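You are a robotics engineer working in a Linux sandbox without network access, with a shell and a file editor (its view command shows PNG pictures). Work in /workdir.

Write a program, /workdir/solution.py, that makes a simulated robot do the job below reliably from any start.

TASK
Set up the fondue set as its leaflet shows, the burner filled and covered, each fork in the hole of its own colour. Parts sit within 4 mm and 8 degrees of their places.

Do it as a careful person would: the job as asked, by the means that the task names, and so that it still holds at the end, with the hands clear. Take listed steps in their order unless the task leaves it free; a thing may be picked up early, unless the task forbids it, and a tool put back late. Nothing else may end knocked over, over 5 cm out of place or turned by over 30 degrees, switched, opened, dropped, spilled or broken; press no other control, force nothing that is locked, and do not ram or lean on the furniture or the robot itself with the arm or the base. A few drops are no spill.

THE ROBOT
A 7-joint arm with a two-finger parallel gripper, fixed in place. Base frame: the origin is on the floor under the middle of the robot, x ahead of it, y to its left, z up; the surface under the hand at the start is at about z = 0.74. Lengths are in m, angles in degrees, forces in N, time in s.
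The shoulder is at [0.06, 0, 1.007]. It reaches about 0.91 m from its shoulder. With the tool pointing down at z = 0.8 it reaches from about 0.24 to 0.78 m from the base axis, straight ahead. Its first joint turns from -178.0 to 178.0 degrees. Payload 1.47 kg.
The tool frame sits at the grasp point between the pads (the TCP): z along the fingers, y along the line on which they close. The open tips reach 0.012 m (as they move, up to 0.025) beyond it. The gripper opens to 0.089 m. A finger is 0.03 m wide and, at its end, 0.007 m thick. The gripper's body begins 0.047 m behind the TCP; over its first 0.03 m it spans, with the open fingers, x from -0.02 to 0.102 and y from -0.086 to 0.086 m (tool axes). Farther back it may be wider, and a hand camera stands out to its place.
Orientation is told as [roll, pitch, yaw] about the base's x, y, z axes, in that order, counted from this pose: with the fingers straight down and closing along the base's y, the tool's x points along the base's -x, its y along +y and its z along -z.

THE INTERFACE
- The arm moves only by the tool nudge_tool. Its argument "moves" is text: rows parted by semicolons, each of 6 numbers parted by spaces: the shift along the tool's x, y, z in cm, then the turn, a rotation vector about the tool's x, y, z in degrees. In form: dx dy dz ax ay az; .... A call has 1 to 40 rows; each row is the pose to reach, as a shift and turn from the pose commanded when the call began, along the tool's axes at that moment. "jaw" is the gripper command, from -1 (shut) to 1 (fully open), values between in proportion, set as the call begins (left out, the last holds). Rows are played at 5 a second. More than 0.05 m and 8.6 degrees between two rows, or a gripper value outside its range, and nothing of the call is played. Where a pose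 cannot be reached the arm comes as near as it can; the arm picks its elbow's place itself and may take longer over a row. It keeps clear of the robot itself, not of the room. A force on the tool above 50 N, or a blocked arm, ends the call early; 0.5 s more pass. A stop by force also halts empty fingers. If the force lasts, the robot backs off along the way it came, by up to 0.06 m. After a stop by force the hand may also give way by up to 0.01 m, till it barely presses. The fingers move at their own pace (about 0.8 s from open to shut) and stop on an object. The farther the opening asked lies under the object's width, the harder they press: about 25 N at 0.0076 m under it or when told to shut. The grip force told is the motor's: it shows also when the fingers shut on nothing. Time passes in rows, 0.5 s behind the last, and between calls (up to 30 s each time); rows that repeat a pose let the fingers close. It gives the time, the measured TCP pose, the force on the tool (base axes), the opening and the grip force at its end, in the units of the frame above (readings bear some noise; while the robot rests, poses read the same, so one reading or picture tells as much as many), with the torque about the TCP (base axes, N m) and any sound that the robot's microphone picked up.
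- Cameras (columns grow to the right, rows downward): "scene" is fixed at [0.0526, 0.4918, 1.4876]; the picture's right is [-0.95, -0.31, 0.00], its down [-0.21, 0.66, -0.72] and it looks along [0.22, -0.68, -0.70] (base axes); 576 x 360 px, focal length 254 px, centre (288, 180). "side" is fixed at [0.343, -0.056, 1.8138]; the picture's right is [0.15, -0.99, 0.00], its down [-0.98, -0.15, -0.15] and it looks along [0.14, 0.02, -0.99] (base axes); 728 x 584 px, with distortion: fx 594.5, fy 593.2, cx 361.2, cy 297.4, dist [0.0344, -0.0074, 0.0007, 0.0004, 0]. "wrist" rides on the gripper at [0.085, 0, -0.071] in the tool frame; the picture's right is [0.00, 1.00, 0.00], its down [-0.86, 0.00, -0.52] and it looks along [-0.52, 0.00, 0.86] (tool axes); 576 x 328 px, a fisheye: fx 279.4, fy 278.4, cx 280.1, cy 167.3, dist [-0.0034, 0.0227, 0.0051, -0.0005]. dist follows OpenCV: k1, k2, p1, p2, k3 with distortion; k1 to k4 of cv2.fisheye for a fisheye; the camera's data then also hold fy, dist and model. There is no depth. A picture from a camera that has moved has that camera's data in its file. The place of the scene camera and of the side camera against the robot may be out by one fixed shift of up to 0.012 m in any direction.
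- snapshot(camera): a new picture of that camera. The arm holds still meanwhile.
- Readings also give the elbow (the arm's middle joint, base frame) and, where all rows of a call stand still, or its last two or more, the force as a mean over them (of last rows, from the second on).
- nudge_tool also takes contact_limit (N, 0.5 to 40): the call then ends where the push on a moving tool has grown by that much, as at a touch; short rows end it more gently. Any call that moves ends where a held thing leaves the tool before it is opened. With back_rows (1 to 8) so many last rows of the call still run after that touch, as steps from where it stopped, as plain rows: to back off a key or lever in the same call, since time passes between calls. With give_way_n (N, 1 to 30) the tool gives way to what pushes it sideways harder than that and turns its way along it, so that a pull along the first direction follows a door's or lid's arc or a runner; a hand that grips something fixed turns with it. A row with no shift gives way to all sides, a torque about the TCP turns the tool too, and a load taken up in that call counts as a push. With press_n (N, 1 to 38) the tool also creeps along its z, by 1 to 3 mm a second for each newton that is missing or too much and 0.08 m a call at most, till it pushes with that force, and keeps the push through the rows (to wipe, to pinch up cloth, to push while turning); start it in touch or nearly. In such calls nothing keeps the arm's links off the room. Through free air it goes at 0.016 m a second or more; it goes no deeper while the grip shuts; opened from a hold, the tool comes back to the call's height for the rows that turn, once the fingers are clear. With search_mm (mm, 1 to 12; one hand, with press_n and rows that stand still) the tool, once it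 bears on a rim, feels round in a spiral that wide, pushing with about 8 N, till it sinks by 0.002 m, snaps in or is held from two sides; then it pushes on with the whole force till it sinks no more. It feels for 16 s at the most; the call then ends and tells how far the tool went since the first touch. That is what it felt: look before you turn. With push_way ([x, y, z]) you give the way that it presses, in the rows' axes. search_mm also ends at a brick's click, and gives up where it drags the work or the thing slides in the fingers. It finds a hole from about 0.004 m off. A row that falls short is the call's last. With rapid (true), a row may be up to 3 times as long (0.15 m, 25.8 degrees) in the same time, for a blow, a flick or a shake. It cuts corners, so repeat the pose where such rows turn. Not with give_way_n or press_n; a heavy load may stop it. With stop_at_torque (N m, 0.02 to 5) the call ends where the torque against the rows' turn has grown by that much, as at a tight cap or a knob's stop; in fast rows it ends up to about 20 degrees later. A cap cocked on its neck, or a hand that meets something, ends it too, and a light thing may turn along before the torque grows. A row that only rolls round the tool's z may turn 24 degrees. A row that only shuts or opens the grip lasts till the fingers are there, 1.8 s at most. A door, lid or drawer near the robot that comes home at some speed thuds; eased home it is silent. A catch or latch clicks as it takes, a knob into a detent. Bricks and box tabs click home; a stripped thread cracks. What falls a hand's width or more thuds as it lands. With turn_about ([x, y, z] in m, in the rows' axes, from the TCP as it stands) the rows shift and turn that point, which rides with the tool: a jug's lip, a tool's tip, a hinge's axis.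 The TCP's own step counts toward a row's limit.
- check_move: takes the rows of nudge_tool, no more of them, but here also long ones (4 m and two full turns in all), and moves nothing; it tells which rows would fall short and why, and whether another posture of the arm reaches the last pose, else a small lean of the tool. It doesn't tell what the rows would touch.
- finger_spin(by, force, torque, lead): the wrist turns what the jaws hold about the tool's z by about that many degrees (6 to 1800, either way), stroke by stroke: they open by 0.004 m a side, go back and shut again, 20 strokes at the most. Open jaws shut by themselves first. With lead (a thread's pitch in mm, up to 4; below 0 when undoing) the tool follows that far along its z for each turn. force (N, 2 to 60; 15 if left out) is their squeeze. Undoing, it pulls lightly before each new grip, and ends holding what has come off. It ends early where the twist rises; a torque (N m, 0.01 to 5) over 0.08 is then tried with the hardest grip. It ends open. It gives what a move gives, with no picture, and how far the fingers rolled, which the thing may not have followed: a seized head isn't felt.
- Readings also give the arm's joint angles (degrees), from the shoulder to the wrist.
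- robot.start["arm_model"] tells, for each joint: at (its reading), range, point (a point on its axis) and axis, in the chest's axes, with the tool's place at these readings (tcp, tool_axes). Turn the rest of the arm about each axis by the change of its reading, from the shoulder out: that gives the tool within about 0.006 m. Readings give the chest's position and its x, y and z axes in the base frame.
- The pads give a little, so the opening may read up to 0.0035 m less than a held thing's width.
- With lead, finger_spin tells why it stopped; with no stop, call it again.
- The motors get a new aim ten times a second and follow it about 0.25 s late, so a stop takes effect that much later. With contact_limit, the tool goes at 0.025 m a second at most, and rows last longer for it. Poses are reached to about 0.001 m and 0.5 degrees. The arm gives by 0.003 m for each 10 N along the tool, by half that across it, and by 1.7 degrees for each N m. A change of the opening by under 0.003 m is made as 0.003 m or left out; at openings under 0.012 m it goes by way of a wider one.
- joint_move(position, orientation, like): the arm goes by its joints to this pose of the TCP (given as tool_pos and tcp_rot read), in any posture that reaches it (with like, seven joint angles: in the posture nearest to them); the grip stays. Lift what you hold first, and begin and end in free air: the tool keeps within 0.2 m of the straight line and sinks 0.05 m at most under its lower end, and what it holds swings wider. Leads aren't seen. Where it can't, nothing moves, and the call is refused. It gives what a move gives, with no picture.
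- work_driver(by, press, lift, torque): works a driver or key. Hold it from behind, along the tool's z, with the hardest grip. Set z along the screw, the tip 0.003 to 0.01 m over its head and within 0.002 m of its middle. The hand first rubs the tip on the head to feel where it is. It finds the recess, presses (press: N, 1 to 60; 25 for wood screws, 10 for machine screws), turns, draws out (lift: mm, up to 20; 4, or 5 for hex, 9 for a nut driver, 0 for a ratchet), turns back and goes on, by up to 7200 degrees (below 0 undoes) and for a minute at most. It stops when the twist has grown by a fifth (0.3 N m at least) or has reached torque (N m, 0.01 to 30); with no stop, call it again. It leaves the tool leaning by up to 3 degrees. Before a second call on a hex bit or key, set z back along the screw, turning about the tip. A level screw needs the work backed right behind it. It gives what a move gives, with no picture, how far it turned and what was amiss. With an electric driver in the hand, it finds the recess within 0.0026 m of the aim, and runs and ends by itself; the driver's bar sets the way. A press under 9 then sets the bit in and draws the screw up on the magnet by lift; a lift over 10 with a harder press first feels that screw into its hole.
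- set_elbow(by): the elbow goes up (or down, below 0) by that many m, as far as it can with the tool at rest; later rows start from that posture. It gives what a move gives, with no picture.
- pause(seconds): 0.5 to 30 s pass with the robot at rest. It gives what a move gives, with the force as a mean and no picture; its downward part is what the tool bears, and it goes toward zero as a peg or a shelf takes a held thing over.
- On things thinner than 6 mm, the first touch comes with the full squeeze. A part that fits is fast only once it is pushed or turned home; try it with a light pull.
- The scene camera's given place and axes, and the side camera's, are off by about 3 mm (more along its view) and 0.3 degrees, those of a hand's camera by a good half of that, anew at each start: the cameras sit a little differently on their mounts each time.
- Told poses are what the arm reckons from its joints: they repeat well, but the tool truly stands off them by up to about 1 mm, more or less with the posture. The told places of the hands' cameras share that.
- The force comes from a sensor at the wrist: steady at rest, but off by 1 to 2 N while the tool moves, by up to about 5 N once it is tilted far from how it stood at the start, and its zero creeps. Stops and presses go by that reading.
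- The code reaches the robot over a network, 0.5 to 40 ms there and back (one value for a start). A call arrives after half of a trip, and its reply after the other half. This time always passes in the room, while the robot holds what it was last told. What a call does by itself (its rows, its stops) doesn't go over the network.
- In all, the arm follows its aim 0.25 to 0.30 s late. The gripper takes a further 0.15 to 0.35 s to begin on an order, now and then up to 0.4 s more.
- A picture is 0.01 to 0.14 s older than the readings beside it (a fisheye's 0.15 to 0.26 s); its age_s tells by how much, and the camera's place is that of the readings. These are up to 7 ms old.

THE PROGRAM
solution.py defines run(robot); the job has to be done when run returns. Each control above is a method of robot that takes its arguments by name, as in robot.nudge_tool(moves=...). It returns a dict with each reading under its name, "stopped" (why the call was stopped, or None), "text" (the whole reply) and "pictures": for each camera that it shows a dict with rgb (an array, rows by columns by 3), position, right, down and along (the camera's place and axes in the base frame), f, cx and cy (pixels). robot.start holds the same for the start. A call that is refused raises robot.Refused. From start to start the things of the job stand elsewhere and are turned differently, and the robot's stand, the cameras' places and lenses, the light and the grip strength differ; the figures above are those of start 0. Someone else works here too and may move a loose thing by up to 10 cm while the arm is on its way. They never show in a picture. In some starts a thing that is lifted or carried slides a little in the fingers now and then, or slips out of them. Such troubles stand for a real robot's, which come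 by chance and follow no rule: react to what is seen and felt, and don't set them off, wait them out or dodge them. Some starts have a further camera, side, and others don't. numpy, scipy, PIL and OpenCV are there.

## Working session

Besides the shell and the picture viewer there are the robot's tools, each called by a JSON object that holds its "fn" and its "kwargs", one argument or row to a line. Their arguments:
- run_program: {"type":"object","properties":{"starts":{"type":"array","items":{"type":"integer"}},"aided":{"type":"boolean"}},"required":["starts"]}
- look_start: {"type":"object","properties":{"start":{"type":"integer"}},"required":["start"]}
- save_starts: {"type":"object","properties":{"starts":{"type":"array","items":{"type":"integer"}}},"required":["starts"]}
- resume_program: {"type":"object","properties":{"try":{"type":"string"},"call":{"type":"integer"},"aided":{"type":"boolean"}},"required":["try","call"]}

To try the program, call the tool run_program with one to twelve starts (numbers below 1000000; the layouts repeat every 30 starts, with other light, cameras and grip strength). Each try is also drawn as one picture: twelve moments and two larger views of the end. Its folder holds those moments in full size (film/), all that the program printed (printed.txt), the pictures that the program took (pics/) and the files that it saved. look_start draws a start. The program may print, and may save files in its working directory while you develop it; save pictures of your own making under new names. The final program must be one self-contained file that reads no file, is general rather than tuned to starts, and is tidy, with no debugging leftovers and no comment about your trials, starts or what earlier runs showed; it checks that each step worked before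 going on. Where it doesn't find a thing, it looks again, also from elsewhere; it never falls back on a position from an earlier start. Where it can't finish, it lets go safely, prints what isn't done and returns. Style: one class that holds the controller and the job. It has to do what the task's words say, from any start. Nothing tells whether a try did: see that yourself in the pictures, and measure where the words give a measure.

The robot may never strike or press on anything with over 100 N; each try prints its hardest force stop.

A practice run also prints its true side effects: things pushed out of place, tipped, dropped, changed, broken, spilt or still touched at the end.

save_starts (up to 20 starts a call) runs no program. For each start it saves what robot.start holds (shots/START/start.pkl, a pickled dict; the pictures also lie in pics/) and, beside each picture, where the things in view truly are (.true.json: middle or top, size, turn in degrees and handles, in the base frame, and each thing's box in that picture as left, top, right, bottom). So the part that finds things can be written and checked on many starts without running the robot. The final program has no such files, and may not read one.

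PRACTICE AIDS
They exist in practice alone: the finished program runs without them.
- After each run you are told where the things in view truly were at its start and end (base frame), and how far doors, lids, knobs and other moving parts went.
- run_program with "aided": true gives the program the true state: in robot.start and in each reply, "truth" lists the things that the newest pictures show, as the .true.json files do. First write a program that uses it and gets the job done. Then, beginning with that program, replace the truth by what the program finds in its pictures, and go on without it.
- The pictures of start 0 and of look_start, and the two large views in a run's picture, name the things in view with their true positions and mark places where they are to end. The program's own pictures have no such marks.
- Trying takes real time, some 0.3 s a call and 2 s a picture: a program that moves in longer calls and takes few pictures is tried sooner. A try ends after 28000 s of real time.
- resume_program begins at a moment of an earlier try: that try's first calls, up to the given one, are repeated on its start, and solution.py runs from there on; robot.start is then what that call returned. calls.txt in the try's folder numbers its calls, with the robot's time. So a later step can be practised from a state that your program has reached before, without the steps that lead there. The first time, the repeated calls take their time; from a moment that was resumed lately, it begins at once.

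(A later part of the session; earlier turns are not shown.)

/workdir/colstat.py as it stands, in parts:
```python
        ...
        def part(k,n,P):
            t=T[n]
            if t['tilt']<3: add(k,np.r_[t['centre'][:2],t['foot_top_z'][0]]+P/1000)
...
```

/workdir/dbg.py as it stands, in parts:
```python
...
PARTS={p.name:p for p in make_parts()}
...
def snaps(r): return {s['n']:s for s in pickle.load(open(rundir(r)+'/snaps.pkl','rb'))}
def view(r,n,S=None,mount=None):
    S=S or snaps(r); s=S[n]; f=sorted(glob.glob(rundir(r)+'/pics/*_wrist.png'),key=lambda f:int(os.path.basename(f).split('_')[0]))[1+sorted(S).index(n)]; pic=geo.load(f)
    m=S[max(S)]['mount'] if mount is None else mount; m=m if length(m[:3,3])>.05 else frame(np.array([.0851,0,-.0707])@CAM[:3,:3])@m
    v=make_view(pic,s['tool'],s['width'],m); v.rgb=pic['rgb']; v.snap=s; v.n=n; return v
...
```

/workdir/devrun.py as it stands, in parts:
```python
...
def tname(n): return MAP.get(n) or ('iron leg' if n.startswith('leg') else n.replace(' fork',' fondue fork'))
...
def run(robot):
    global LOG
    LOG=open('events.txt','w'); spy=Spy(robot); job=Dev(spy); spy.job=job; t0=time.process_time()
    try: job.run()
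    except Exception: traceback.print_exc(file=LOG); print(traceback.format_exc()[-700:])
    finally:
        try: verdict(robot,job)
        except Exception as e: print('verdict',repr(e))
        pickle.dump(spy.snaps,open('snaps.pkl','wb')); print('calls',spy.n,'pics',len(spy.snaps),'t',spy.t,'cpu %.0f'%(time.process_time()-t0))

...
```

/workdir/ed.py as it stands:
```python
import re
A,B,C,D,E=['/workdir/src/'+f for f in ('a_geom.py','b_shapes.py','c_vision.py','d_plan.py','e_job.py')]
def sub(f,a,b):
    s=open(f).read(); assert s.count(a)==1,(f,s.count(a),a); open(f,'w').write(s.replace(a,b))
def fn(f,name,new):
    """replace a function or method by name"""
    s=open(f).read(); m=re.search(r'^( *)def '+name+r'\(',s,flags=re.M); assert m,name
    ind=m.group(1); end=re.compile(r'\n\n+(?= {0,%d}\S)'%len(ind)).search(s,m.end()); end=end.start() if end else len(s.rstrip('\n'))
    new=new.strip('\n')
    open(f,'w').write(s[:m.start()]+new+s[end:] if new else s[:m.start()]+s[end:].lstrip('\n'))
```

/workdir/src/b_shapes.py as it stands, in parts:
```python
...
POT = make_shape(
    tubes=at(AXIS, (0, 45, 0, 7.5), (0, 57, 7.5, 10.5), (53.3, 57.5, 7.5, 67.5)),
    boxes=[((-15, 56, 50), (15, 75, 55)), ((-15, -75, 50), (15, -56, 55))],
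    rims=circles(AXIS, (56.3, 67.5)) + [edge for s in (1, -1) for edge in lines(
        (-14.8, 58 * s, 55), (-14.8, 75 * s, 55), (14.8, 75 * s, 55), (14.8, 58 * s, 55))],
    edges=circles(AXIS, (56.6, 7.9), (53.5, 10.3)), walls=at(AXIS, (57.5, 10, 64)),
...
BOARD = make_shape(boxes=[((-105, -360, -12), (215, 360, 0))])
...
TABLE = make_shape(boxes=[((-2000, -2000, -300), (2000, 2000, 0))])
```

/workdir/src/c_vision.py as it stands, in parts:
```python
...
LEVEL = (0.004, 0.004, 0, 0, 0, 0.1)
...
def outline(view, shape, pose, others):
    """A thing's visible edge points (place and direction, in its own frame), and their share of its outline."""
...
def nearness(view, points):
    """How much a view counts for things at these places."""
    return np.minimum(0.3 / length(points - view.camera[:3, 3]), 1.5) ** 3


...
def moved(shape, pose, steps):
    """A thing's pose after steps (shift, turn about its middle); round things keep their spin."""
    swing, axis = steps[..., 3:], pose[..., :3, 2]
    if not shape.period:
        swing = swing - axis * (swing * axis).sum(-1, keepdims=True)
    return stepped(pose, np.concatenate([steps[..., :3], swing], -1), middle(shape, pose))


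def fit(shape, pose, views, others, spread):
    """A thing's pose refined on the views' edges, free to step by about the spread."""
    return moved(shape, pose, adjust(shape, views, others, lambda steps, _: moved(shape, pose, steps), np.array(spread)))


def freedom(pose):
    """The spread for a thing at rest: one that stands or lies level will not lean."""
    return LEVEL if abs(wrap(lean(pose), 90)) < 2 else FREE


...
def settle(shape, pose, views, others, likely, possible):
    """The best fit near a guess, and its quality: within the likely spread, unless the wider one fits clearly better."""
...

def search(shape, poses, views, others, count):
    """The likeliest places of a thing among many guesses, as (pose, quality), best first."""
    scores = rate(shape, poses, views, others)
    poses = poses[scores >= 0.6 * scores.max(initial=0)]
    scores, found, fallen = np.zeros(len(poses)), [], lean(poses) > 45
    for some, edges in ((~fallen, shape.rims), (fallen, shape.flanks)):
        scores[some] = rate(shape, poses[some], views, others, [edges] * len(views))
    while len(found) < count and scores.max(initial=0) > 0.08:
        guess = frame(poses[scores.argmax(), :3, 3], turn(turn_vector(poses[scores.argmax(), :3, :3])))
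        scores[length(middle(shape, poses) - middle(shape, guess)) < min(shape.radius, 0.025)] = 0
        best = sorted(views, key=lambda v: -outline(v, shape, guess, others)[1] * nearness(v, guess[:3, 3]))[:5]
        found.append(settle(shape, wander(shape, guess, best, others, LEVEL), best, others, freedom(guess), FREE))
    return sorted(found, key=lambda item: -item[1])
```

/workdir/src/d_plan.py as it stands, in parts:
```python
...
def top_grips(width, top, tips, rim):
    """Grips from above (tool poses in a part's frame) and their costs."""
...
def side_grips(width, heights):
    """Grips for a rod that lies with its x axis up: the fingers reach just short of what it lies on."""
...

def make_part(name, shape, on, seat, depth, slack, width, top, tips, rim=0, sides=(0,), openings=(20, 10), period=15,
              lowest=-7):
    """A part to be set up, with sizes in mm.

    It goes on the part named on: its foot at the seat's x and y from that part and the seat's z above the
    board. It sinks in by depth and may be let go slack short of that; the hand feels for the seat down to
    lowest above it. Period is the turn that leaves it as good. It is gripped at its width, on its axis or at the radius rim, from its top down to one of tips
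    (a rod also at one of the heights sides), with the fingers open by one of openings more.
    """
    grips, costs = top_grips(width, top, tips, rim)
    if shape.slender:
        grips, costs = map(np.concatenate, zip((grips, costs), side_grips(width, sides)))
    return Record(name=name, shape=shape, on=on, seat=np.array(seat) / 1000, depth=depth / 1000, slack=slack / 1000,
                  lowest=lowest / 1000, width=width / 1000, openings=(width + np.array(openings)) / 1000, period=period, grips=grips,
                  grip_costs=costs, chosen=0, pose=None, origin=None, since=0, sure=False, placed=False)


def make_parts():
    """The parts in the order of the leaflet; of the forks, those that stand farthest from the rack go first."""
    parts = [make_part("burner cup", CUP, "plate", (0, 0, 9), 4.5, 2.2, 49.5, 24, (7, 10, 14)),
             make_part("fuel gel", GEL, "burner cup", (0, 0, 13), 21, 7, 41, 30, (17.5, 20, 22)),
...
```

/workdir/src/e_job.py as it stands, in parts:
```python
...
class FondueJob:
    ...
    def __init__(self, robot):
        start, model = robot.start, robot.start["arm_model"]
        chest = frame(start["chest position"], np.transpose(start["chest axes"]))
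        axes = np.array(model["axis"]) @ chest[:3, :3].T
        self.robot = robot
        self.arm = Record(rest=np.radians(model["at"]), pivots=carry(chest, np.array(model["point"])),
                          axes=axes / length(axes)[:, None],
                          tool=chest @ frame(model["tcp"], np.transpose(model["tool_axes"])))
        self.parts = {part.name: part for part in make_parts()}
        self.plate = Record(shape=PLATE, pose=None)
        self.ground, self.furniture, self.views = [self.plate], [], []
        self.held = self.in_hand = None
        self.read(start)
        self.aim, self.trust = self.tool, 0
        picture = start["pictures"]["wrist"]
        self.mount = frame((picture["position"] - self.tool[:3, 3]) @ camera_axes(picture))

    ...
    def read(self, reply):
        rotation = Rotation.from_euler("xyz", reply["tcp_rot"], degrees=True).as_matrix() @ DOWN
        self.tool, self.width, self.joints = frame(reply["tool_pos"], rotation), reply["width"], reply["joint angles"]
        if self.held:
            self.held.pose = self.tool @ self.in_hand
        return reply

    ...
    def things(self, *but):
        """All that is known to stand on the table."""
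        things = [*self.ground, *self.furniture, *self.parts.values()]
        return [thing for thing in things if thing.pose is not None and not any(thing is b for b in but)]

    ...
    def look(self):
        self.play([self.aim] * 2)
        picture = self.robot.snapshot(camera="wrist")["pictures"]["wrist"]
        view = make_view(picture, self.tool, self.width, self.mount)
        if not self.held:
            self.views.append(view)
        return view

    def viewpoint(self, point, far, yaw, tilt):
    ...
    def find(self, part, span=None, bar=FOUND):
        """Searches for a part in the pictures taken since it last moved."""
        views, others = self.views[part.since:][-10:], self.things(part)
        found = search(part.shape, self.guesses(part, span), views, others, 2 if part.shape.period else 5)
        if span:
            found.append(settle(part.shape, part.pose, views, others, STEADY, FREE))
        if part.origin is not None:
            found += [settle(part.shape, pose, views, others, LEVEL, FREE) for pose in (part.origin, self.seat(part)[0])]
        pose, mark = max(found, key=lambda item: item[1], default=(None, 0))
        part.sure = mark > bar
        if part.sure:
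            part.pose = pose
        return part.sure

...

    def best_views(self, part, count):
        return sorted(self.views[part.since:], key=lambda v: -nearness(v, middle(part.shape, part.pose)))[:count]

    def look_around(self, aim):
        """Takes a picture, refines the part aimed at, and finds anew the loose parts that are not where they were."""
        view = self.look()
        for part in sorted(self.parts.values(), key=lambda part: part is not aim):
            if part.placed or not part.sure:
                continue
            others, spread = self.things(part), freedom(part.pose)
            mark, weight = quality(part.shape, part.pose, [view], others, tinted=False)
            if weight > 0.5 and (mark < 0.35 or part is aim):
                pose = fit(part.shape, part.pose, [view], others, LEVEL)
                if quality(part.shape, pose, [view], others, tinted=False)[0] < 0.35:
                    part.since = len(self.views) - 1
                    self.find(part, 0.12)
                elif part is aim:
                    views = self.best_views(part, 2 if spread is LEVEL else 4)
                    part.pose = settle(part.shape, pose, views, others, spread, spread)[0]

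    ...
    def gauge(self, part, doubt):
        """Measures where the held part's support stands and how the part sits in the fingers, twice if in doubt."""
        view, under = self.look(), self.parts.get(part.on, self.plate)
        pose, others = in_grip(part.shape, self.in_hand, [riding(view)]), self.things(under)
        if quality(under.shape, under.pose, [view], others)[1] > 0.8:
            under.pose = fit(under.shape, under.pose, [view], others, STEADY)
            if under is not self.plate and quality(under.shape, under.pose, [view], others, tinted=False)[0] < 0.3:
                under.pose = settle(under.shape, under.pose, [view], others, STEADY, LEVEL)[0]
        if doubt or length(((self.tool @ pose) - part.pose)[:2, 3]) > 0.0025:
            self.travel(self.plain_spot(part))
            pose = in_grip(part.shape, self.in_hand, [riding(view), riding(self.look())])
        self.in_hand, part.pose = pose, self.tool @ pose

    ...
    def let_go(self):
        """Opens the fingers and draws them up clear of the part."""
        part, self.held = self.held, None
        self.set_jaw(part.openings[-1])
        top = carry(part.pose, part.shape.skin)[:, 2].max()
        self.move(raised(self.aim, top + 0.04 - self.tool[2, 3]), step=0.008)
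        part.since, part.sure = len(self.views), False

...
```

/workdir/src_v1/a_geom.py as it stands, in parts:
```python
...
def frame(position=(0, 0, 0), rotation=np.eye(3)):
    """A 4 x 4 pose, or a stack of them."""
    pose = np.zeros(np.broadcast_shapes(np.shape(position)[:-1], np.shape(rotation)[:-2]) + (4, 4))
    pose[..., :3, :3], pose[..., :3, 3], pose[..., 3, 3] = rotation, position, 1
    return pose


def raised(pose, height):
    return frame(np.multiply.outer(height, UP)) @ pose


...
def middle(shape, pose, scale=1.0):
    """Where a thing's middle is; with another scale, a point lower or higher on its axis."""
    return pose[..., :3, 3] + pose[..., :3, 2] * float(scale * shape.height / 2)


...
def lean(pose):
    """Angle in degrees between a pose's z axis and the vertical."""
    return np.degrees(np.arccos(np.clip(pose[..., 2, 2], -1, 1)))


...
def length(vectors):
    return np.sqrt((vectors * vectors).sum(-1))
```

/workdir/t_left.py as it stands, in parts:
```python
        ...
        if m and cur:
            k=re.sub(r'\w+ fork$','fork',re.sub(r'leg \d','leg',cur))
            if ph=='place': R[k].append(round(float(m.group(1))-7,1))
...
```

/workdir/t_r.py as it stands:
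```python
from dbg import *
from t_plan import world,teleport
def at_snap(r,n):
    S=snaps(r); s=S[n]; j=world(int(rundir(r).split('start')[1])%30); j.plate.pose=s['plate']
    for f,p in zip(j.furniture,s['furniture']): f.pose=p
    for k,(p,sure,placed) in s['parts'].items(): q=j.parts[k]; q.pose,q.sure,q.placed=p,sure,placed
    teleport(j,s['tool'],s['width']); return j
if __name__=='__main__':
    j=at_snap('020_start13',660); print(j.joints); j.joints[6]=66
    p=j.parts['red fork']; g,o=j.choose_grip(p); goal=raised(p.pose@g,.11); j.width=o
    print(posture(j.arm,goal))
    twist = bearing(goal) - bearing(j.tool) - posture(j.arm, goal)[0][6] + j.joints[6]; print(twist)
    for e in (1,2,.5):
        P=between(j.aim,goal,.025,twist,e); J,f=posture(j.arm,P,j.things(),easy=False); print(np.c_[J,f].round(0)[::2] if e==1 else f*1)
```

```bash
cd /workdir && grep -A11 "^set_up yellow" runs/024_start12/events.txt | cut -c1-150; grep -h "look_around" runs/02[24]*/events.txt | python -c "
import sys,re,numpy as np
E=[]
for l in sys.stdin:
    m=re.search(r'ERR \[([^\]]*)\]',l)
    if m:
        e=np.array(m.group(1).split(),float); E.append(np.hypot(*e[:2]))
        if E[-1]>1.5 : print(l.strip()[:130])
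print(len(E),np.percentile(E,[50,90,99]))"
```

```text
set_up yellow fork ...
pick yellow fork ...
 choose_grip yellow fork [ 679.7 -164.9  820.4] l0 h0 ERR [-0.3  0.1 -0.6] tilt 0 yaw -90 pitch 0 open 28  0.5s
   #400 t680 nudge 3 {'jaw': -0.364} [ 515.4   41.3 1089.2] [  0.2   9.9 120.4] w28.1 F [-0.8 -0.5  0. ] J3 -1 J7 71 
   #401 t683 nudge 12  [ 679.6 -164.6  982.8] [ -0.1   0.  120.1] w28.1 F [-1.  -0.6  0.4] J3 -10 J7 42 
   #402 t684 nudge 2  [ 679.2 -164.7  982.5] [ -0.1   0.  120.1] w28.1 F [-1.2 -0.7 -0.2] J3 -10 J7 42 
   #403 snap
 look_around yellow fork [ 679.7 -162.5  820.4] l0 h0 ERR [-0.3  2.5 -0.6] tilt 0 yaw -90  e0.74 e0.83 0.69 e0.75 0.2s
   #404 t686 nudge 6  [ 679.5 -162.1  922.8] [ -0.1   0.  120.1] w28.1 F [-0.6 -0.6 -0.1] J3 -10 J7 42 
   #405 t687 nudge 2  [ 679.4 -162.4  923.1] [ -0.1   0.1 120.1] w28.1 F [-0.8 -0.7 -0.2] J3 -10 J7 42 
   #406 snap
 look_around yellow fork [ 679.7 -162.5  820.4] l0 h0 ERR [-0.3  2.5 -0.6] tilt 0 yaw -90  e0.07 e0.82 0.69 e0.66 0.3s
look_around pot ring [579.8 209.6 757.8] l0 h0 ERR [-10.2  -0.4  -0.2] tilt 0 yaw -90  e0.63 e0.68 0.64 e0.69 0.3s
look_around pot ring [579.4 209.9 757.8] l0 h0 ERR [-10.6  -0.1  -0.2] tilt 0 yaw -90  e0.61 e0.67 0.67 e0.62 0.3s
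look_around snuffer [ 625.3 -252.2  763.8] l0 h0 ERR [-12.7  13.8  -0.2] tilt 0 yaw 48  e0.78 e0.84 0.01 e0.72 e0.48 e0.57 0.2s
look_around pot ring [579.8 260.5 757.8] l0 h0 ERR [-10.2   0.5  -0.2] tilt 0 yaw -90  e0.60 e0.68 0.65 e0.80 0.4s
look_around pot ring [579.4 260.5 757.8] l0 h-0 ERR [-10.6   0.5  -0.2] tilt 0 yaw -90  e0.60 e0.64 0.66 e0.59 0.3s
look_around pot [715.5 435.1 784.5] l14 h100 ERR [-1.5  1.1  1.5] tilt 14 yaw -170  e0.56 e0.71 0.6 0.4s
look_around blue fork [ 730.2 -163.5  820.2] l0 h0 ERR [ 0.2  1.5 -0.8] tilt 0 yaw -90  e0.68 e0.80 0.73 e0.67 e0.71 e0.83 e0.69 e
look_around blue fork [ 730.2 -163.5  820.2] l0 h0 ERR [ 0.2  1.5 -0.8] tilt 0 yaw -90  e0.40 e0.81 0.73 e0.66 e0.65 e0.84 e0.77 e
look_around white fork [ 683.1 -118.6  820.2] l0 h0 ERR [ 3.1  1.4 -0.8] tilt 0 yaw -90  e0.71 e0.75 0.61 e0.69 e0.63 e0.79 e0.79 
look_around white fork [ 683.1 -118.6  820.2] l0 h0 ERR [ 3.1  1.4 -0.8] tilt 0 yaw -90  e0.11 e0.75 0.61 e0.79 e0.41 e0.56 0.2s
look_around pot ring [580.  308.8 757.7] l0 h0 ERR [-10.   -1.2  -0.3] tilt 0 yaw -90  e0.67 e0.71 0.66 e0.61 e0.71 0.4s
look_around pot ring [579.6 308.9 757.7] l0 h-0 ERR [-10.4  -1.1  -0.3] tilt 0 yaw -90  e0.60 e0.65 0.68 e0.61 0.4s
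look_around pot [701.9 386.5 785.5] l0 h2 ERR [-0.1 -1.5  0.5] tilt 0 yaw -90  e0.49 e0.55 0.62 e0.61 0.3s
look_around pot [701.9 386.5 785.5] l0 h2 ERR [-0.1 -1.5  0.5] tilt 0 yaw -90  e0.47 e0.63 0.61 e0.59 0.3s
look_around fork ring [704.1 218.3 765.2] l0 h-0 ERR [ 0.1 -1.7  0.2] tilt 0 yaw -90  e0.82 e0.84 0.73 0.4s
look_around fork ring [704.1 218.3 765.2] l0 h-0 ERR [ 0.1 -1.7  0.2] tilt 0 yaw -90  e0.64 e0.78 0.73 0.4s
look_around blue fork [ 729.2 -116.4  820.1] l0 h0 ERR [-0.8 -1.4 -0.9] tilt 0 yaw -90  e0.71 e0.76 0.0 e0.71 e0.69 e0.79 e0.73 e0
look_around blue fork [ 729.  -116.6  820.1] l0 h0 ERR [-1.  -1.6 -0.9] tilt 0 yaw -90  e0.76 e0.79 0.0 e0.65 e0.63 e0.71 e0.80 e0
look_around white fork [678.4 -71.5 820.1] l0 h0 ERR [-1.6 -1.5 -0.9] tilt 0 yaw -90  e0.68 e0.78 0.0 e0.75 e0.60 e0.75 e0.79 0.2s
look_around white fork [679.3 -72.2 820.1] l0 h0 ERR [-0.7 -2.2 -0.9] tilt 0 yaw -90  e0.33 e0.74 0.0 e0.75 e0.33 e0.78 e0.64 e0.6
look_around snuffer [ 552.2 -121.6  763.9] l0 h0 ERR [-12.8  11.4  -0.1] tilt 0 yaw -108  e0.77 e0.78 0.0 e0.74 e0.63 0.2s
look_around pot ring [580.  258.9 757.9] l0 h-0 ERR [-10.   -1.1  -0.1] tilt 0 yaw -90  e0.67 e0.69 0.67 e0.77 0.4s
look_around pot ring [579.8 258.9 757.9] l0 h-0 ERR [-10.2  -1.1  -0.1] tilt 0 yaw -90  e0.65 e0.66 0.67 e0.53 0.4s
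look_around pot [763.8 385.  785.5] l2 h149 ERR [ 0.8 -2.   0.5] tilt 0 yaw -120  e0.48 e0.61 0.39 e0.73 0.2s
look_around white fork [ 679.1 -121.4  820.3] l0 h0 ERR [-0.9 -1.4 -0.7] tilt 0 yaw -90  e0.71 e0.74 0.0 e0.70 e0.74 e0.79 e0.80 0
look_around pot ring [579.9 209.8 758.1] l0 h0 ERR [-10.1  -0.2   0.1] tilt 0 yaw -90  e0.59 e0.66 0.63 e0.66 0.4s
look_around pot ring [579.4 209.8 758.1] l0 h-0 ERR [-10.6  -0.2   0.1] tilt 0 yaw -90  e0.55 e0.61 0.64 e0.52 0.4s
look_around pot ring [575.  108.3 765.6] l6 h-4 ERR [-10.    0.3  -1.4] tilt 6 yaw -94  e0.56 e0.57 0.49 e0.70 0.3s
look_around pot ring [575.1 108.3 766.3] l6 h-4 ERR [-9.9  0.3 -0.7] tilt 6 yaw -94  e0.47 e0.50 0.47 e0.66 0.5s
look_around blue fork [ 729.7 -211.5  820.5] l0 h0 ERR [-0.3  3.5 -0.5] tilt 0 yaw -90  e0.64 e0.76 0.76 e0.43 e0.68 e0.64 e0.67 0
look_around blue fork [ 729.7 -211.5  820.5] l0 h0 ERR [-0.3  3.5 -0.5] tilt 0 yaw -90  e0.34 e0.68 e0.65 e0.55 e0.67 0.3s
look_around pot ring [580.  309.6 757.9] l0 h-0 ERR [-10.   -0.4  -0.1] tilt 0 yaw -90  e0.66 e0.67 0.66 e0.79 0.4s
look_around pot ring [647.2 346.7 757.9] l0 h-2 ERR [-9.8 -0.3 -0.1] tilt 0 yaw -92  e0.55 0.7s
look_around pot ring [647.  347.  757.9] l0 h-2 ERR [-10.    0.   -0.1] tilt 0 yaw -92  e0.60 e0.69 0.63 0.4s
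look_around pot ring [646.9 347.1 757.9] l0 h-2 ERR [-10.1   0.1  -0.1] tilt 0 yaw -92  e0.61 e0.67 0.58 0.4s
look_around blue fork [ 740.  -121.9  820.3] l0 h0 ERR [10.  -6.9 -0.7] tilt 0 yaw -90  e0.75 e0.81 0.01 e0.70 e0.74 e0.78 e0.72 e
look_around purple fork [718.2 -31.7 820.3] l0 h0 ERR [-11.8  -6.7  -0.7] tilt 0 yaw -90  e0.78 e0.82 0.01 e0.77 e0.77 0.2s
look_around red fork [740.7 -82.  820.3] l0 h0 ERR [ 10.7 -12.   -0.7] tilt 0 yaw -90  e0.71 e0.77 0.47 0.2s
look_around red fork [728.5 -70.4 817.5] l1 h0 ERR [-1.5 -0.4 -3.5] tilt 0 yaw -90  e0.72 e0.80 0.77 0.2s
look_around pot ring [579.5 259.8 757.9] l0 h0 ERR [-10.5  -0.2  -0.1] tilt 0 yaw -90  e0.66 e0.71 0.67 e0.58 e0.75 0.3s
look_around pot ring [579.3 259.8 757.9] l0 h-0 ERR [-10.7  -0.2  -0.1] tilt 0 yaw -90  e0.64 e0.65 0.68 e0.52 0.3s
look_around pot [598.1 166.5 792.6] l7 h30 ERR [0.1 1.5 1.6] tilt 8 yaw -60  e0.47 e0.63 0.49 e0.48 0.3s
look_around fork ring [703.8 170.  765.5] l0 h0 ERR [-2.2 -1.   0.5] tilt 0 yaw -90  e0.30 e0.81 0.71 0.4s
look_around fork ring [703.8 170.  765.5] l0 h0 ERR [-2.2 -1.   0.5] tilt 0 yaw -90  e0.36 e0.77 0.71 0.4s
look_around yellow fork [ 679.7 -162.5  820.4] l0 h0 ERR [-0.3  2.5 -0.6] tilt 0 yaw -90  e0.74 e0.83 0.69 e0.75 0.2s
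look_around yellow fork [ 679.7 -162.5  820.4] l0 h0 ERR [-0.3  2.5 -0.6] tilt 0 yaw -90  e0.07 e0.82 0.69 e0.66 0.3s
look_around fuel gel [ 534.  -271.4  766.9] l0 h0 ERR [11.  12.6 -0.1] tilt 0 yaw 63  e0.65 e0.73 0.06 e0.67 0.2s
look_around pot ring [579.2 210.2 757.7] l0 h0 ERR [-10.8   0.2  -0.3] tilt 0 yaw -90  e0.58 e0.69 0.66 e0.65 0.3s
look_around pot ring [579.1 210.3 757.7] l0 h-0 ERR [-10.9   0.3  -0.3] tilt 0 yaw -90  e0.63 e0.63 0.66 e0.41 0.3s
look_around green fork [ 680.6 -123.6  820.1] l0 h0 ERR [ 0.6  1.4 -0.9] tilt 0 yaw -90  e0.60 e0.77 0.76 e0.72 e0.70 e0.75 0.3s
look_around green fork [ 680.6 -123.6  820.1] l0 h0 ERR [ 0.6  1.4 -0.9] tilt 0 yaw -90  e0.31 e0.78 0.76 e0.57 e0.49 e0.51 0.3s
look_around purple fork [ 729.1 -123.7  820.1] l0 h0 ERR [-0.9  1.3 -0.9] tilt 0 yaw -90  e0.79 e0.81 0.0 e0.77 e0.76 0.2s
look_around pot ring [579.9 309.3 757.8] l0 h-0 ERR [-10.1  -0.7  -0.2] tilt 0 yaw -90  e0.66 e0.68 0.66 e0.79 0.4s
look_around pot ring [579.7 309.3 757.8] l0 h-0 ERR [-10.3  -0.7  -0.2] tilt 0 yaw -90  e0.65 e0.65 0.67 e0.58 0.4s
look_around pot [593.6 476.8 772.9] l31 h106 ERR [ -1.4  -9.2 -10.1] tilt 13 yaw -179  e0.51 e0.65 0.0 0.3s
look_around blue fork [ 740.4 -120.5  820.3] l0 h0 ERR [10.4 -5.5 -0.7] tilt 0 yaw -90  e0.73 e0.79 0.01 e0.73 e0.75 e0.81 e0.69 e
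look_around blue fork [ 728.5 -115.5  816.6] l1 h0 ERR [-1.5 -0.5 -4.4] tilt 0 yaw -90  e0.67 e0.67 e0.80 e0.71 e0.79 0.2s
look_around blue fork [ 728.7 -116.4  816.6] l1 h0 ERR [-1.3 -1.4 -4.4] tilt 0 yaw -90  e0.48 e0.74 0.65 e0.70 e0.69 e0.80 e0.68 0
look_around purple fork [722.1 -33.3 820.3] l0 h0 ERR [-7.9 -8.3 -0.7] tilt 0 yaw -90  e0.79 e0.82 0.01 e0.75 e0.73 0.2s
look_around red fork [731.7 -71.6 820.3] l0 h0 ERR [ 1.7 -1.6 -0.7] tilt 0 yaw -90  e0.72 e0.76 0.47 0.3s
look_around red fork [731.7 -71.7 820.3] l0 h0 ERR [ 1.7 -1.7 -0.7] tilt 0 yaw -90  e0.26 e0.79 0.47 0.2s
286 [ 0.92195445  9.85456759 16.17488472]
```

```bash
cd /workdir && cat > e2.py <<'E'
from ed import *
fn(E,'best_views','')
sub(E,'''                    views = self.best_views(part, 2 if spread is LEVEL else 4)
''','''                    earlier = best_views(part.shape, pose, self.views[part.since:-1], others)
                    views = [view, *earlier[:0 if spread is LEVEL else 3]]
''')
sub(C,'''        best = sorted(views, key=lambda v: -outline(v, shape, guess, others)[1] * nearness(v, guess[:3, 3]))[:5]
''','''        best = best_views(shape, guess, views, others)[:5]
''')
sub(C,'''def search(shape''','''def best_views(shape, pose, views, others):
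    """The views in the order of how well they show a thing; of equals, the newest first."""
    return sorted(views[::-1], key=lambda view: -outline(view, shape, pose, others)[1] * nearness(view, pose[:3, 3]))


def search(shape''')
E
python e2.py && grep -n "best_views" src/*.py && export OMP_NUM_THREADS=1 && cat > t_one.py <<'E'
# single-view LEVEL fit accuracy at the approach views
from t_r import *
import collections
R=collections.defaultdict(list)
for d in sorted(glob.glob('runs/02[024]*')):
    r=d.split('/')[1]; S=snaps(r); L=open(d+'/events.txt').read().split('\n'); k=0
    for a,b in zip(L,L[1:]):
        m=re.match(r'   #(\d+) snap',a); q=re.match(r' look_around (.*?) \[',b)
        if not(m and q): continue
        n=int(m.group(1)); name=q.group(1); s=S[n]; p=s['parts'][name][0]; sh=PARTS[name].shape
        if freedom(p) is not LEVEL or lean(p)>10: continue
        T=[t for t in s['truth'] if t['name']==tname(name)]
        if not T: continue
        t=min(T,key=lambda t:length(middle(sh,p)-t['centre'])); c=np.array(t['centre'])-[.01*(name=='pot ring'),0,0]
        if length(middle(sh,p)-c)>.004: continue
        v=view(r,n,S); o=things(s,[name]); f=fit(sh,p,[v],o,LEVEL); g=settle(sh,f,[v],o+[Record(shape=BOARD,pose=s['plate']),Record(shape=TABLE,pose=raised(s['plate'],-.012))],LEVEL,LEVEL)
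        R[re.sub(r'\w+ fork$','fork',re.sub(r'leg \d','leg',name))].append([length((middle(sh,x)-c)[:2])*1000 for x in (f,g[0])]+[g[1]])
for k,v in R.items(): v=np.array(v); print(k,len(v),np.percentile(v[:,0],[50,90,100]).round(1),np.percentile(v[:,1],[50,90,100]).round(1),v[:,2].min().round(2))
E
sed -i '1i import re' t_one.py; python t_one.py
```

```text
src/c_vision.py:328:def best_views(shape, pose, views, others):
src/c_vision.py:343:        best = best_views(shape, guess, views, others)[:5]
src/e_job.py:270:                    earlier = best_views(part.shape, pose, self.views[part.since:-1], others)Traceback (most recent call last):
  File "/workdir/t_one.py", line 7, in <module>
    r=d.split('/')[1]; S=snaps(r); L=open(d+'/events.txt').read().split('\n'); k=0
                         ~~~~~^^^
  File "/workdir/dbg.py", line 6, in snaps
    def snaps(r): return {s['n']:s for s in pickle.load(open(rundir(r)+'/snaps.pkl','rb'))}
                                                        ~~~~^^^^^^^^^^^^^^^^^^^^^^^^^^^^^
FileNotFoundError: [Errno 2] No such file or directory: '/workdir/runs/022_start11/snaps.pkl'
```

```bash
cd /workdir && export OMP_NUM_THREADS=1 && sed -i "s|for d in sorted(glob.glob('runs/02\[024\]\*')):|for d in [os.path.dirname(f) for f in sorted(glob.glob('runs/02[024]*/snaps.pkl'))]:|" t_one.py && python t_one.py
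```

```text
burner cup 16 [0.5 1.1 1.1] [0.5 1.  1.1] 0.37
fuel gel 16 [0.8 1.2 1.2] [0.8 1.2 1.2] 0.48
collar 15 [0.5 1.6 2.1] [0.5 1.6 2.1] 0.38
snuffer 17 [1.  1.9 2.7] [1.  1.9 2.7] 0.52
leg 48 [0.6 1.4 1.8] [0.6 1.4 1.8] 0.27
pot ring 17 [0.7 1.3 1.4] [0.7 1.2 1.4] 0.59
fork ring 24 [0.9 1.2 1.3] [0.9 1.2 1.3] 0.65
fork 92 [1.  1.3 1.8] [1.  1.3 1.9] 0.55
pot 4 [0.9 1.2 1.2] [0.9 1.2 1.2] 0.28
```

```bash
cd /workdir && cat > e3.py <<'E'
from ed import *
fn(D,'make_part','''
def make_part(name, shape, on, seat, depth, slack, width, top, tips, rim=0, sides=(0,), openings=(20, 10), period=15,
              lowest=-7):
    """A part to be set up, with sizes in mm.

    It goes on the part named on: its foot at the seat's x and y from that part and the seat's z above the
    board. It sinks in by depth and may be let go slack short of that; the hand feels for the seat down to
    lowest above it. Period is the turn that leaves it as good. It is gripped at its width, on its axis or at
    the radius rim, from its top down to one of tips (a rod also at one of the heights sides, and best on
    one of its twelve flats), with the fingers open by one of openings more.
    """
    grips, costs = top_grips(width, top, tips, rim)
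    if shape.slender:
        costs += 5 * np.cos(6 * np.arctan2(grips[:, 1, 1], grips[:, 0, 1])) ** 2
        grips, costs = map(np.concatenate, zip((grips, costs), side_grips(width, sides)))
    return Record(name=name, shape=shape, on=on, seat=np.array(seat) / 1000, depth=depth / 1000, slack=slack / 1000,
                  lowest=lowest / 1000, width=width / 1000, openings=(width + np.array(openings)) / 1000,
                  period=period, grips=grips, grip_costs=costs, chosen=0, pose=None, origin=None, since=0,
                  sure=False, placed=False)
''')
sub(E,'''        self.tool, self.width, self.joints = frame(reply["tool_pos"], rotation), reply["width"], reply["joint angles"]
''','''        self.tool, self.width, self.joints = frame(reply["tool_pos"], rotation), reply["width"], reply["joint angles"]
        self.load = -reply["ft_force"][2]
''')
sub(E,'''        view, under = self.look(), self.parts.get(part.on, self.plate)
''','''        view, under = self.look(), self.parts.get(part.on, self.plate)
        if part.shape is POT and self.load < 2.5:
            self.held = None
            raise RuntimeError("it no longer hangs in the fingers")
''')
E
python e3.py && export OMP_NUM_THREADS=1 && cat t_plan.py && python t_plan.py 0 7 2>&1 | tail -30 | cut -c1-200; grep -h -A1 "^place pot \.\.\." runs/02*/events.txt | grep -o "F \[[^]]*\]" | tr '\n' ' '
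```

```text
from lib import *
MAP={'burner cup':'burner cup','fuel gel':'fuel gel insert','collar':'brass burner collar','snuffer':'snuffer','pot ring':'iron pot ring','pot':'fondue pot','fork ring':'fork ring'}
def world(s,rng=None):
    st=pickle.load(open(f'shots/{s}/start.pkl','rb')); j=FondueJob(Record(start=st)); T=truth(s); y0=T['red fondue fork']['centre'][1]+0.18
    j.plate.pose=frame([.55,y0,.752]); j.ground+=[Record(shape=BOARD,pose=j.plate.pose),Record(shape=TABLE,pose=raised(j.plate.pose,-.012))]
    j.furniture=[Record(shape=LEAFLET,pose=frame([.795,y0,.745],spin(30,[0,1,0]))),Record(shape=RACK,pose=frame([.705,y0-.18,.756])),Record(shape=HOLDER,pose=frame([.48,y0+.215,.755]))]
    for n,p in j.parts.items():
        p.sure=True
        if n.startswith('leg'): p.pose=frame([.48,y0+.115+.05*int(n[-1]),.755]); continue
        t=T[MAP.get(n) or n.replace(' fork',' fondue fork')]; c=np.array(t['centre'])
        if n=='pot ring': c[0]-=0.01
        R=spin(t['yaw']+90.)
        if t['tilt']>2:
            d=inside(j.plate.pose,c); out=np.array([max(0,d[0]-0.2)-max(0,-0.1-d[0]),max(0,d[1]-0.345),0]); out/=length(out)
            R=spin(float(t['tilt']),np.cross(UP,out))@R
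            p.pose=frame(c-R[:,2]*p.shape.height/2,R)
        else: p.pose=frame([c[0],c[1],t['foot_top_z'][0]],R)
    return j
def teleport(j,tool,width):
    j.tool=j.aim=tool; j.width=width; j.joints=posture(j.arm,tool)[0]
    if j.held: j.held.pose=tool@j.in_hand
if __name__=='__main__':
  for s in map(int,sys.argv[1:]):
    j=world(s); teleport(j,j.viewpoint(j.on_board(.13,-.26,.008),.34,100,15),.089); out=[]; t0=time.time()
    for n,p in j.parts.items():
        try:
            g,o=j.choose_grip(p); tool=p.pose@g
            gap=clearance(tool,hand_points(o),j.things(p,*j.ground)); txt='%s %d/%d/%d'%(n[:4],lean(g@frame(rotation=DOWN)),o*1000,gap*1000)
            j.width=o; high=raised(tool,np.array([0.11,0.08,0.05])); j.route(high[posture(j.arm,high,easy=False)[1].argmax()])
            j.held=p; j.in_hand=np.linalg.inv(g); teleport(j,raised(tool,0.016),p.width)
            c=j.choose_seat(p); goal=raised(c,p.depth+0.017)@g; r=j.route(goal)
            txt+=' h%d'%(1000*((r@j.in_hand)[:,2,3].max()-.752))
            teleport(j,raised(goal,0.05),p.openings[-1]); j.held=None; p.pose=c; p.placed=True
            out.append(txt)
        except RuntimeError as e:
            out.append('**%s %s**'%(n,e)); j.held=None; p.pose=j.seat(p)[0]
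    print(s,'%.0fs'%(time.time()-t0),' | '.join(out),flush=True)
0 14s burn 0/69/24 h50 | fuel 0/61/17 h72 | coll 0/77/18 h134 | snuf 0/35/30 h80 | leg  0/36/13 h57 | leg  0/36/13 h70 | leg  0/36/30 h50 | pot  0/36/30 h132 | pot 9/24/30 h137 | fork 0/43/26 h201 | b
7 12s burn 0/69/30 h50 | fuel 0/61/17 h155 | coll 0/77/18 h73 | snuf 0/35/30 h80 | leg  0/36/13 h57 | leg  0/36/13 h70 | leg  0/36/30 h50 | pot  0/36/30 h132 | pot 20/24/30 h139 | fork 0/43/26 h201 | 
F [ 0.3 -0.8 -6.9] F [ 0.8  0.1 -7.3] F [ 0.3  0.1 -6.6] F [ 0.6 -0.2 -7.5] F [ 1.3  0.2 -8.2] F [ 0.2  0.4 -6.6] F [ 0.3  0.1 -7.6] F [-0.2  0.4 -7. ] F [-0.7  0.3 -6.6] F [-0.7 -0.6 -7.3] F [-1.1 -0.1 -7.4] F [-1.  -2.  -6.5] F [-0.2  0.2 -6.2] 
```

{"fn": "run_program", "kwargs": {
  "starts": [30,31,32,33,34,35,36,39],
  "aided": true
}}

```text
start 30: the simulator could not run this start; take another

start 31: the simulator could not run this start; take another

start 32: the simulator could not run this start; take another

start 33: the program ran to its end; ended at 817 s after 439 calls; force stops 0; side effects: none; picture: runs/025_start33/film.png
truly, at the start (base frame, m): burner cup middle [0.628, -0.104, 0.764], turned 87.0 degrees; fuel gel insert middle [0.525, -0.224, 0.767], turned 29.0 degrees; brass burner collar middle [0.754, -0.018, 0.764], turned -84.0 degrees; snuffer middle [0.638, -0.266, 0.764], turned 48.0 degrees; iron leg middle [0.48, 0.325, 0.805], turned -90.0 degrees; iron leg middle [0.48, 0.275, 0.805], turned -90.0 degrees; iron leg middle [0.48, 0.225, 0.805], turned -90.0 degrees; iron pot ring middle [0.59, 0.26, 0.758], turned -90.0 degrees; fondue pot middle [0.717, 0.433, 0.783], turned -171.0 degrees; fork ring middle [0.704, 0.17, 0.765],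 turned -90.0 degrees; red fondue fork middle [0.73, -0.12, 0.821], turned -90.0 degrees; yellow fondue fork middle [0.68, -0.165, 0.821], turned -90.0 degrees; green fondue fork middle [0.68, -0.075, 0.821], turned -90.0 degrees; blue fondue fork middle [0.73, -0.165, 0.821], turned -90.0 degrees; white fondue fork middle [0.68, -0.12, 0.821], turned -90.0 degrees; purple fondue fork middle [0.73, -0.075, 0.821], turned -90.0 degrees
truly, at the end (base frame, m): burner cup middle [0.55, 0.059, 0.773], turned 130.0 degrees; fuel gel insert middle [0.55, 0.06, 0.78], turned 58.0 degrees; brass burner collar middle [0.549, 0.06, 0.79], turned -99.0 degrees; snuffer middle [0.55, 0.06, 0.809], turned 78.0 degrees; iron leg middle [0.515, 0.121, 0.812], turned -120.0 degrees; iron leg middle [0.515, -0.001, 0.812], turned -135.0 degrees; iron leg middle [0.62, 0.06, 0.812], turned -135.0 degrees; iron pot ring middle [0.56, 0.06, 0.857], turned -90.0 degrees; fondue pot middle [0.552, 0.06, 0.889], turned 91.0 degrees; fork ring middle [0.552, 0.061, 0.929], turned -90.0 degrees; red fondue fork middle [0.551, 0.021, 0.934], turned -90.0 degrees; yellow fondue fork middle [0.586, 0.041, 0.934], turned -90.0 degrees; green fondue fork middle [0.586, 0.08, 0.934], turned -90.0 degrees; blue fondue fork middle [0.552, 0.1, 0.934], turned -90.0 degrees; white fondue fork middle [0.517, 0.08, 0.934], turned -90.0 degrees; purple fondue fork middle [0.519, 0.041, 0.934], turned -90.0 degrees
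The fondue set is set up.
worst 3.0 purple fork [3. 1. 0.] t0 y0
calls 437 pics 76 t 815.2 cpu 170

start 34: the simulator could not run this start; take another

start 35: the program ran to its end; ended at 867 s after 454 calls; force stops 0; side effects: none; picture: runs/025_start35/film.png
truly, at the start (base frame, m): burner cup middle [0.492, -0.117, 0.764], turned 151.0 degrees; fuel gel insert middle [0.743, -0.234, 0.767], turned -101.0 degrees; brass burner collar middle [0.436, -0.22, 0.762], turned -155.0 degrees; snuffer middle [0.585, -0.104, 0.764], turned -23.0 degrees; iron leg middle [0.48, 0.325, 0.805], turned -90.0 degrees; iron leg middle [0.48, 0.275, 0.805], turned -90.0 degrees; iron leg middle [0.48, 0.225, 0.805], turned -90.0 degrees; iron pot ring middle [0.59, 0.26, 0.758], turned -90.0 degrees; fondue pot middle [0.717, 0.437, 0.782], turned -9.0 degrees; fork ring middle [0.704, 0.17, 0.765], turned -90.0 degrees; red fondue fork middle [0.73, -0.12, 0.821], turned -90.0 degrees; yellow fondue fork middle [0.68, -0.165, 0.821], turned -90.0 degrees; green fondue fork middle [0.68, -0.075, 0.821], turned -90.0 degrees; blue fondue fork middle [0.73, -0.165, 0.821], turned -90.0 degrees; white fondue fork middle [0.68, -0.12, 0.821], turned -90.0 degrees; purple fondue fork middle [0.73, -0.075, 0.821], turned -90.0 degrees
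truly, at the end (base frame, m): burner cup middle [0.55, 0.06, 0.773], turned 140.0 degrees; fuel gel insert middle [0.55, 0.061, 0.78], turned -101.0 degrees; brass burner collar middle [0.549, 0.06, 0.79], turned -69.0 degrees; snuffer middle [0.55, 0.06, 0.809], turned -8.0 degrees; iron leg middle [0.515, 0.121, 0.812], turned -120.0 degrees; iron leg middle [0.514, 0.0, 0.812], turned -135.0 degrees; iron leg middle [0.62, 0.06, 0.812], turned -119.0 degrees; iron pot ring middle [0.56, 0.061, 0.857], turned -90.0 degrees; fondue pot middle [0.551, 0.061, 0.889], turned -89.0 degrees; fork ring middle [0.552, 0.062, 0.929], turned -90.0 degrees; red fondue fork middle [0.552, 0.023, 0.934], turned -90.0 degrees; yellow fondue fork middle [0.585, 0.042, 0.934], turned -89.0 degrees; green fondue fork middle [0.586, 0.081, 0.934], turned -90.0 degrees; blue fondue fork middle [0.551, 0.101, 0.934], turned -90.0 degrees; white fondue fork middle [0.517, 0.082, 0.934], turned -90.0 degrees; purple fondue fork middle [0.517, 0.042, 0.934], turned -89.0 degrees
burner cup: it slipped out of the fingers
The fondue set is set up.
worst 3.0 fork ring [2. 2. 0.] t0 y0; white fork [1. 2. 0.] t0 y0; green fork [2. 1. 0.] t0 y0; red fork [2. 2. 0.] t0 y0
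calls 452 pics 78 t 865.3 cpu 182

start 36: the simulator could not run this start; take another

start 39: the program ran to its end; ended at 824 s after 440 calls; force stops 0; side effects: none; picture: runs/025_start39/film.png
truly, at the start (base frame, m): burner cup middle [0.536, -0.117, 0.764], turned -179.0 degrees; fuel gel insert middle [0.628, -0.098, 0.767], turned -101.0 degrees; brass burner collar middle [0.482, 0.049, 0.764], turned -92.0 degrees; snuffer middle [0.704, -0.117, 0.764], turned 113.0 degrees; iron leg middle [0.48, 0.475, 0.805], turned -90.0 degrees; iron leg middle [0.48, 0.425, 0.805], turned -90.0 degrees; iron leg middle [0.48, 0.375, 0.805], turned -90.0 degrees; iron pot ring middle [0.59, 0.41, 0.758], turned -90.0 degrees; fondue pot middle [0.702, 0.488, 0.785], turned -90.0 degrees; fork ring middle [0.715, 0.182, 0.765], turned 89.0 degrees; red fondue fork middle [0.73, 0.03, 0.821], turned -90.0 degrees; yellow fondue fork middle [0.68, -0.015, 0.821], turned -90.0 degrees; green fondue fork middle [0.68, 0.075, 0.821], turned -90.0 degrees; blue fondue fork middle [0.73, -0.015, 0.821], turned -90.0 degrees; white fondue fork middle [0.68, 0.03, 0.821], turned -90.0 degrees; purple fondue fork middle [0.73, 0.075, 0.821], turned -90.0 degrees
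truly, at the end (base frame, m): burner cup middle [0.55, 0.21, 0.773], turned -165.0 degrees; fuel gel insert middle [0.549, 0.21, 0.78], turned -86.0 degrees; brass burner collar middle [0.549, 0.21, 0.79], turned -76.0 degrees; snuffer middle [0.55, 0.21, 0.809], turned 129.0 degrees; iron leg middle [0.515, 0.271, 0.812], turned -135.0 degrees; iron leg middle [0.516, 0.149, 0.812], turned -135.0 degrees; iron leg middle [0.62, 0.21, 0.812], turned -135.0 degrees; iron pot ring middle [0.561, 0.211, 0.857], turned -90.0 degrees; fondue pot middle [0.552, 0.211, 0.889], turned -92.0 degrees; fork ring middle [0.551, 0.21, 0.929], turned -90.0 degrees; red fondue fork middle [0.55, 0.171, 0.934], turned -90.0 degrees; yellow fondue fork middle [0.584, 0.192, 0.934], turned -90.0 degrees; green fondue fork middle [0.584, 0.23, 0.934], turned -90.0 degrees; blue fondue fork middle [0.55, 0.25, 0.934], turned -90.0 degrees; white fondue fork middle [0.516, 0.23, 0.934], turned -90.0 degrees; purple fondue fork middle [0.516, 0.191, 0.934], turned -90.0 degrees
The fondue set is set up.
worst 2.2 
calls 438 pics 76 t 822.8 cpu 178
```

```bash
cd /workdir && for d in runs/025* runs/022*; do echo "$d: $(ls $d | tr '\n' ' ') | $(grep -c '' $d/events.txt 2>/dev/null) | $(tail -1 $d/events.txt 2>/dev/null | cut -c1-110)"; done; free -m; nproc; df -h /workdir | tail -1; du -sh runs; cat /sys/fs/cgroup/memory.max /sys/fs/cgroup/memory.peak /sys/fs/cgroup/memory.events 2>/dev/null
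```

```text
runs/025_start30: events.txt pics printed.txt solution.py  | 373 |  feel  left 7.3  59.9s
runs/025_start31: events.txt pics printed.txt solution.py  | 369 | let_go  ...
runs/025_start32: events.txt pics printed.txt solution.py  | 387 |    #236 snap
runs/025_start33: calls.txt events.txt film film.png pics printed.txt snaps.pkl solution.py  | 714 |  set_up red fork [551.1  22.  934.5] l0 h-0 ERR [0.1 1.  0.5] tilt 0 yaw -90   2.8s
runs/025_start34: events.txt pics printed.txt solution.py  | 388 |  let_go    20.2s
runs/025_start35: calls.txt events.txt film film.png pics printed.txt snaps.pkl solution.py  | 740 |  set_up red fork [551.8  23.2 934.4] l0 h0 ERR [-0.2  0.2  0.4] tilt 0 yaw -90   3.0s
runs/025_start36: events.txt pics printed.txt solution.py  | 392 | pick pot ...
runs/025_start39: calls.txt events.txt film film.png pics printed.txt snaps.pkl solution.py  | 715 |  set_up red fork [549.8 170.9 934.2] l0 h0 ERR [-0.2 -0.1  0.2] tilt 0 yaw -90   2.9s
runs/022_start11: events.txt pics printed.txt solution.py  | 485 |    #300 snap
runs/022_start3: events.txt pics printed.txt solution.py  | 531 | place white fork ...
runs/022_start4: events.txt pics printed.txt solution.py  | 532 |    #321 t538 nudge 3 {'jaw': -0.476} [517.4 130.6 996.9] [   0.2   -1.6 -134.8] w23.2 F [0.  0.1 0.3] J3 20 J7
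runs/022_start6: events.txt pics printed.txt solution.py  | 544 |    #330 t544 nudge 5  [ 679.7 -121.   971.7] [  -0.2    0.  -134.9] w14.1 F [ 0.2  0.1 -1. ] J3 5 J7 -55 
runs/022_start7: calls.txt events.txt film film.png pics printed.txt snaps.pkl solution.py  | 752 |  set_up red fork [551.1 -28.9 934.5] l0 h0 ERR [-0.9  0.1  0.5] tilt 0 yaw -90   1.5s
runs/022_start8: calls.txt events.txt film film.png pics printed.txt snaps.pkl solution.py  | 924 |  set_up red fork [549.1  69.9 934.3] l0 h-0 ERR [ 0.1 -0.1  0.3] tilt 0 yaw -90   2.8s
               total        used        free      shared  buff/cache   available
Mem:            3984         281        3795          13          64        3703
Swap:              0           0           0
2
/dev/vda        252G  2.5G   79G   3% /
899M	runs
```

```bash
cd /workdir && cat > e4.py <<'E'
from ed import *
sub(E,'''        self.held = self.in_hand = None
''','''        self.held, self.in_hand, self.shots = None, None, 0
''')
sub(E,'''            self.views.append(view)
        return view
''','''            self.views, self.shots = [*self.views[-9:], view], self.shots + 1
        return view

    def views_of(self, part):
        """Those of the last ten pictures that were taken since a part last moved."""
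        return self.views[max(len(self.views) - (self.shots - part.since), 0):]
''')
sub(E,'''self.views[part.since:][-10:], self.things(part)''','''self.views_of(part), self.things(part)''')
sub(E,'''part.since = len(self.views) - 1''','''part.since = self.shots - 1''')
sub(E,'''self.views[part.since:-1]''','''self.views_of(part)[:-1]''')
s=open(E).read(); s=s.replace('part.since, part.sure = len(self.views), False','part.since, part.sure = self.shots, False'); open(E,'w').write(s)
s=open('devrun.py').read()
s=s.replace("'cpu %.0f'%(time.process_time()-t0))","'cpu %.0f'%(time.process_time()-t0),'MB',__import__('resource').getrusage(0).ru_maxrss//1024)"); open('devrun.py','w').write(s)
E
python e4.py; grep -n "len(self.views)" src/e_job.py; grep -E "gauge (pot|fork ring|pot ring)|check (pot|fork ring|pot ring)|centre (pot|fork ring)" runs/025_start3[35]/events.txt | cut -c10-200; rm -rf runs/00* runs/01[0-7]*; du -sh runs
```

```text
131:        return self.views[max(len(self.views) - (self.shots - part.since), 0):]
start33/events.txt: gauge pot ring [548.7  58.9 884.5] l2 h1 ERR [-10.3  -0.1  -0.5] tilt 1 yaw -89 in hand [ -1.  -52.8  28.1] e0.43 [-1.   1.2  1.7]2 q0.53 0.3s
start33/events.txt: centre pot ring [550.4  60.2 857.2] l0 h0 ERR [ -8.6   1.2 -27.8] tilt 1 yaw -89   0.0s
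start33/events.txt: check pot ring [550.7  59.7 857. ] l0 h0 ERR [-9.3 -0.3  0. ] tilt 0 yaw -90  0.61 e0.62 0.3s
start33/events.txt: gauge pot [551.1  60.2 914. ] l1 h-0 ERR [-0.9  0.2  1. ] tilt 0 yaw 91 in hand [-29.9  54.4  58.8] e0.72 [ 1.  -0.8  0.4]0 q0.72 0.4s
start33/events.txt: centre pot [550.4  59.4 890.9] l0 h-0 ERR [ -1.6  -0.6 -22.1] tilt 0 yaw 91   0.0s
start33/events.txt: check pot [552.   60.4 889.8] l0 h1 ERR [0.  0.4 0.8] tilt 0 yaw 91  0.5 e0.68 0.3s
start33/events.txt: gauge fork ring [551.4  59.8 954.6] l0 h-0 ERR [-0.6 -0.2  0.6] tilt 0 yaw -90 in hand [ 0.5  0.4 37.3] e0.68 [ 0.5  0.4 -0.1]0 q0.68 e0.62 0.4s
start33/events.txt: centre fork ring [551.6  60.1 931.9] l0 h-0 ERR [ -0.4   0.1 -22.1] tilt 0 yaw -90   0.0s
start33/events.txt: check fork ring [551.6  60.5 929.6] l0 h0 ERR [-0.4  0.5  0.6] tilt 0 yaw -90  0.77 e0.81 0.4s
start35/events.txt: gauge pot ring [550.3  59.2 883.9] l2 h0 ERR [-9.7  0.2 -0.1] tilt 2 yaw -90 in hand [ -1.  -52.3  28.5] e0.36 [-1.   1.7  2. ]2 q0.56 0.4s
start35/events.txt: centre pot ring [551.4  61.1 857.7] l0 h0 ERR [ -8.6   2.1 -26.3] tilt 2 yaw -90   0.0s
start35/events.txt: check pot ring [550.7  61.  856.9] l0 h0 ERR [-9.3  0.  -0.1] tilt 0 yaw -90  0.63 e0.64 0.3s
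start35/events.txt: gauge pot [387.6 120.7 921.2] l5 h3 ERR [ 0.6 -1.3 -2.8] tilt 6 yaw -87 in hand [-29.9  51.7  69.6] e0.29 [ 1.1 -5.2  8.4]6 q0.71 e0.29 [ 1.  -3.5 11.2]5 q0.58 1.0s
start35/events.txt: centre pot [551.2  60.3 885.8] l0 h0 ERR [164.2 -61.7 -38.2] tilt 6 yaw -87   0.0s
start35/events.txt: check pot [551.1  62.3 889.7] l0 h1 ERR [0.1 1.3 0.7] tilt 0 yaw -89  0.46 e0.71 0.3s
start35/events.txt: gauge fork ring [550.9  61.2 954.2] l0 h0 ERR [-0.1  0.2  0.2] tilt 0 yaw -90 in hand [-0.1  0.5 37.5] e0.68 [-0.1  0.5  0.1]0 q0.68 e0.60 0.4s
start35/events.txt: centre fork ring [551.5  61.7 931.8] l0 h0 ERR [  0.5   0.7 -22.2] tilt 0 yaw -90   0.0s
start35/events.txt: check fork ring [551.7  62.2 929.5] l0 h-0 ERR [0.7 0.2 0.5] tilt 0 yaw -90  0.71 e0.79 0.3s
621M	runs
```

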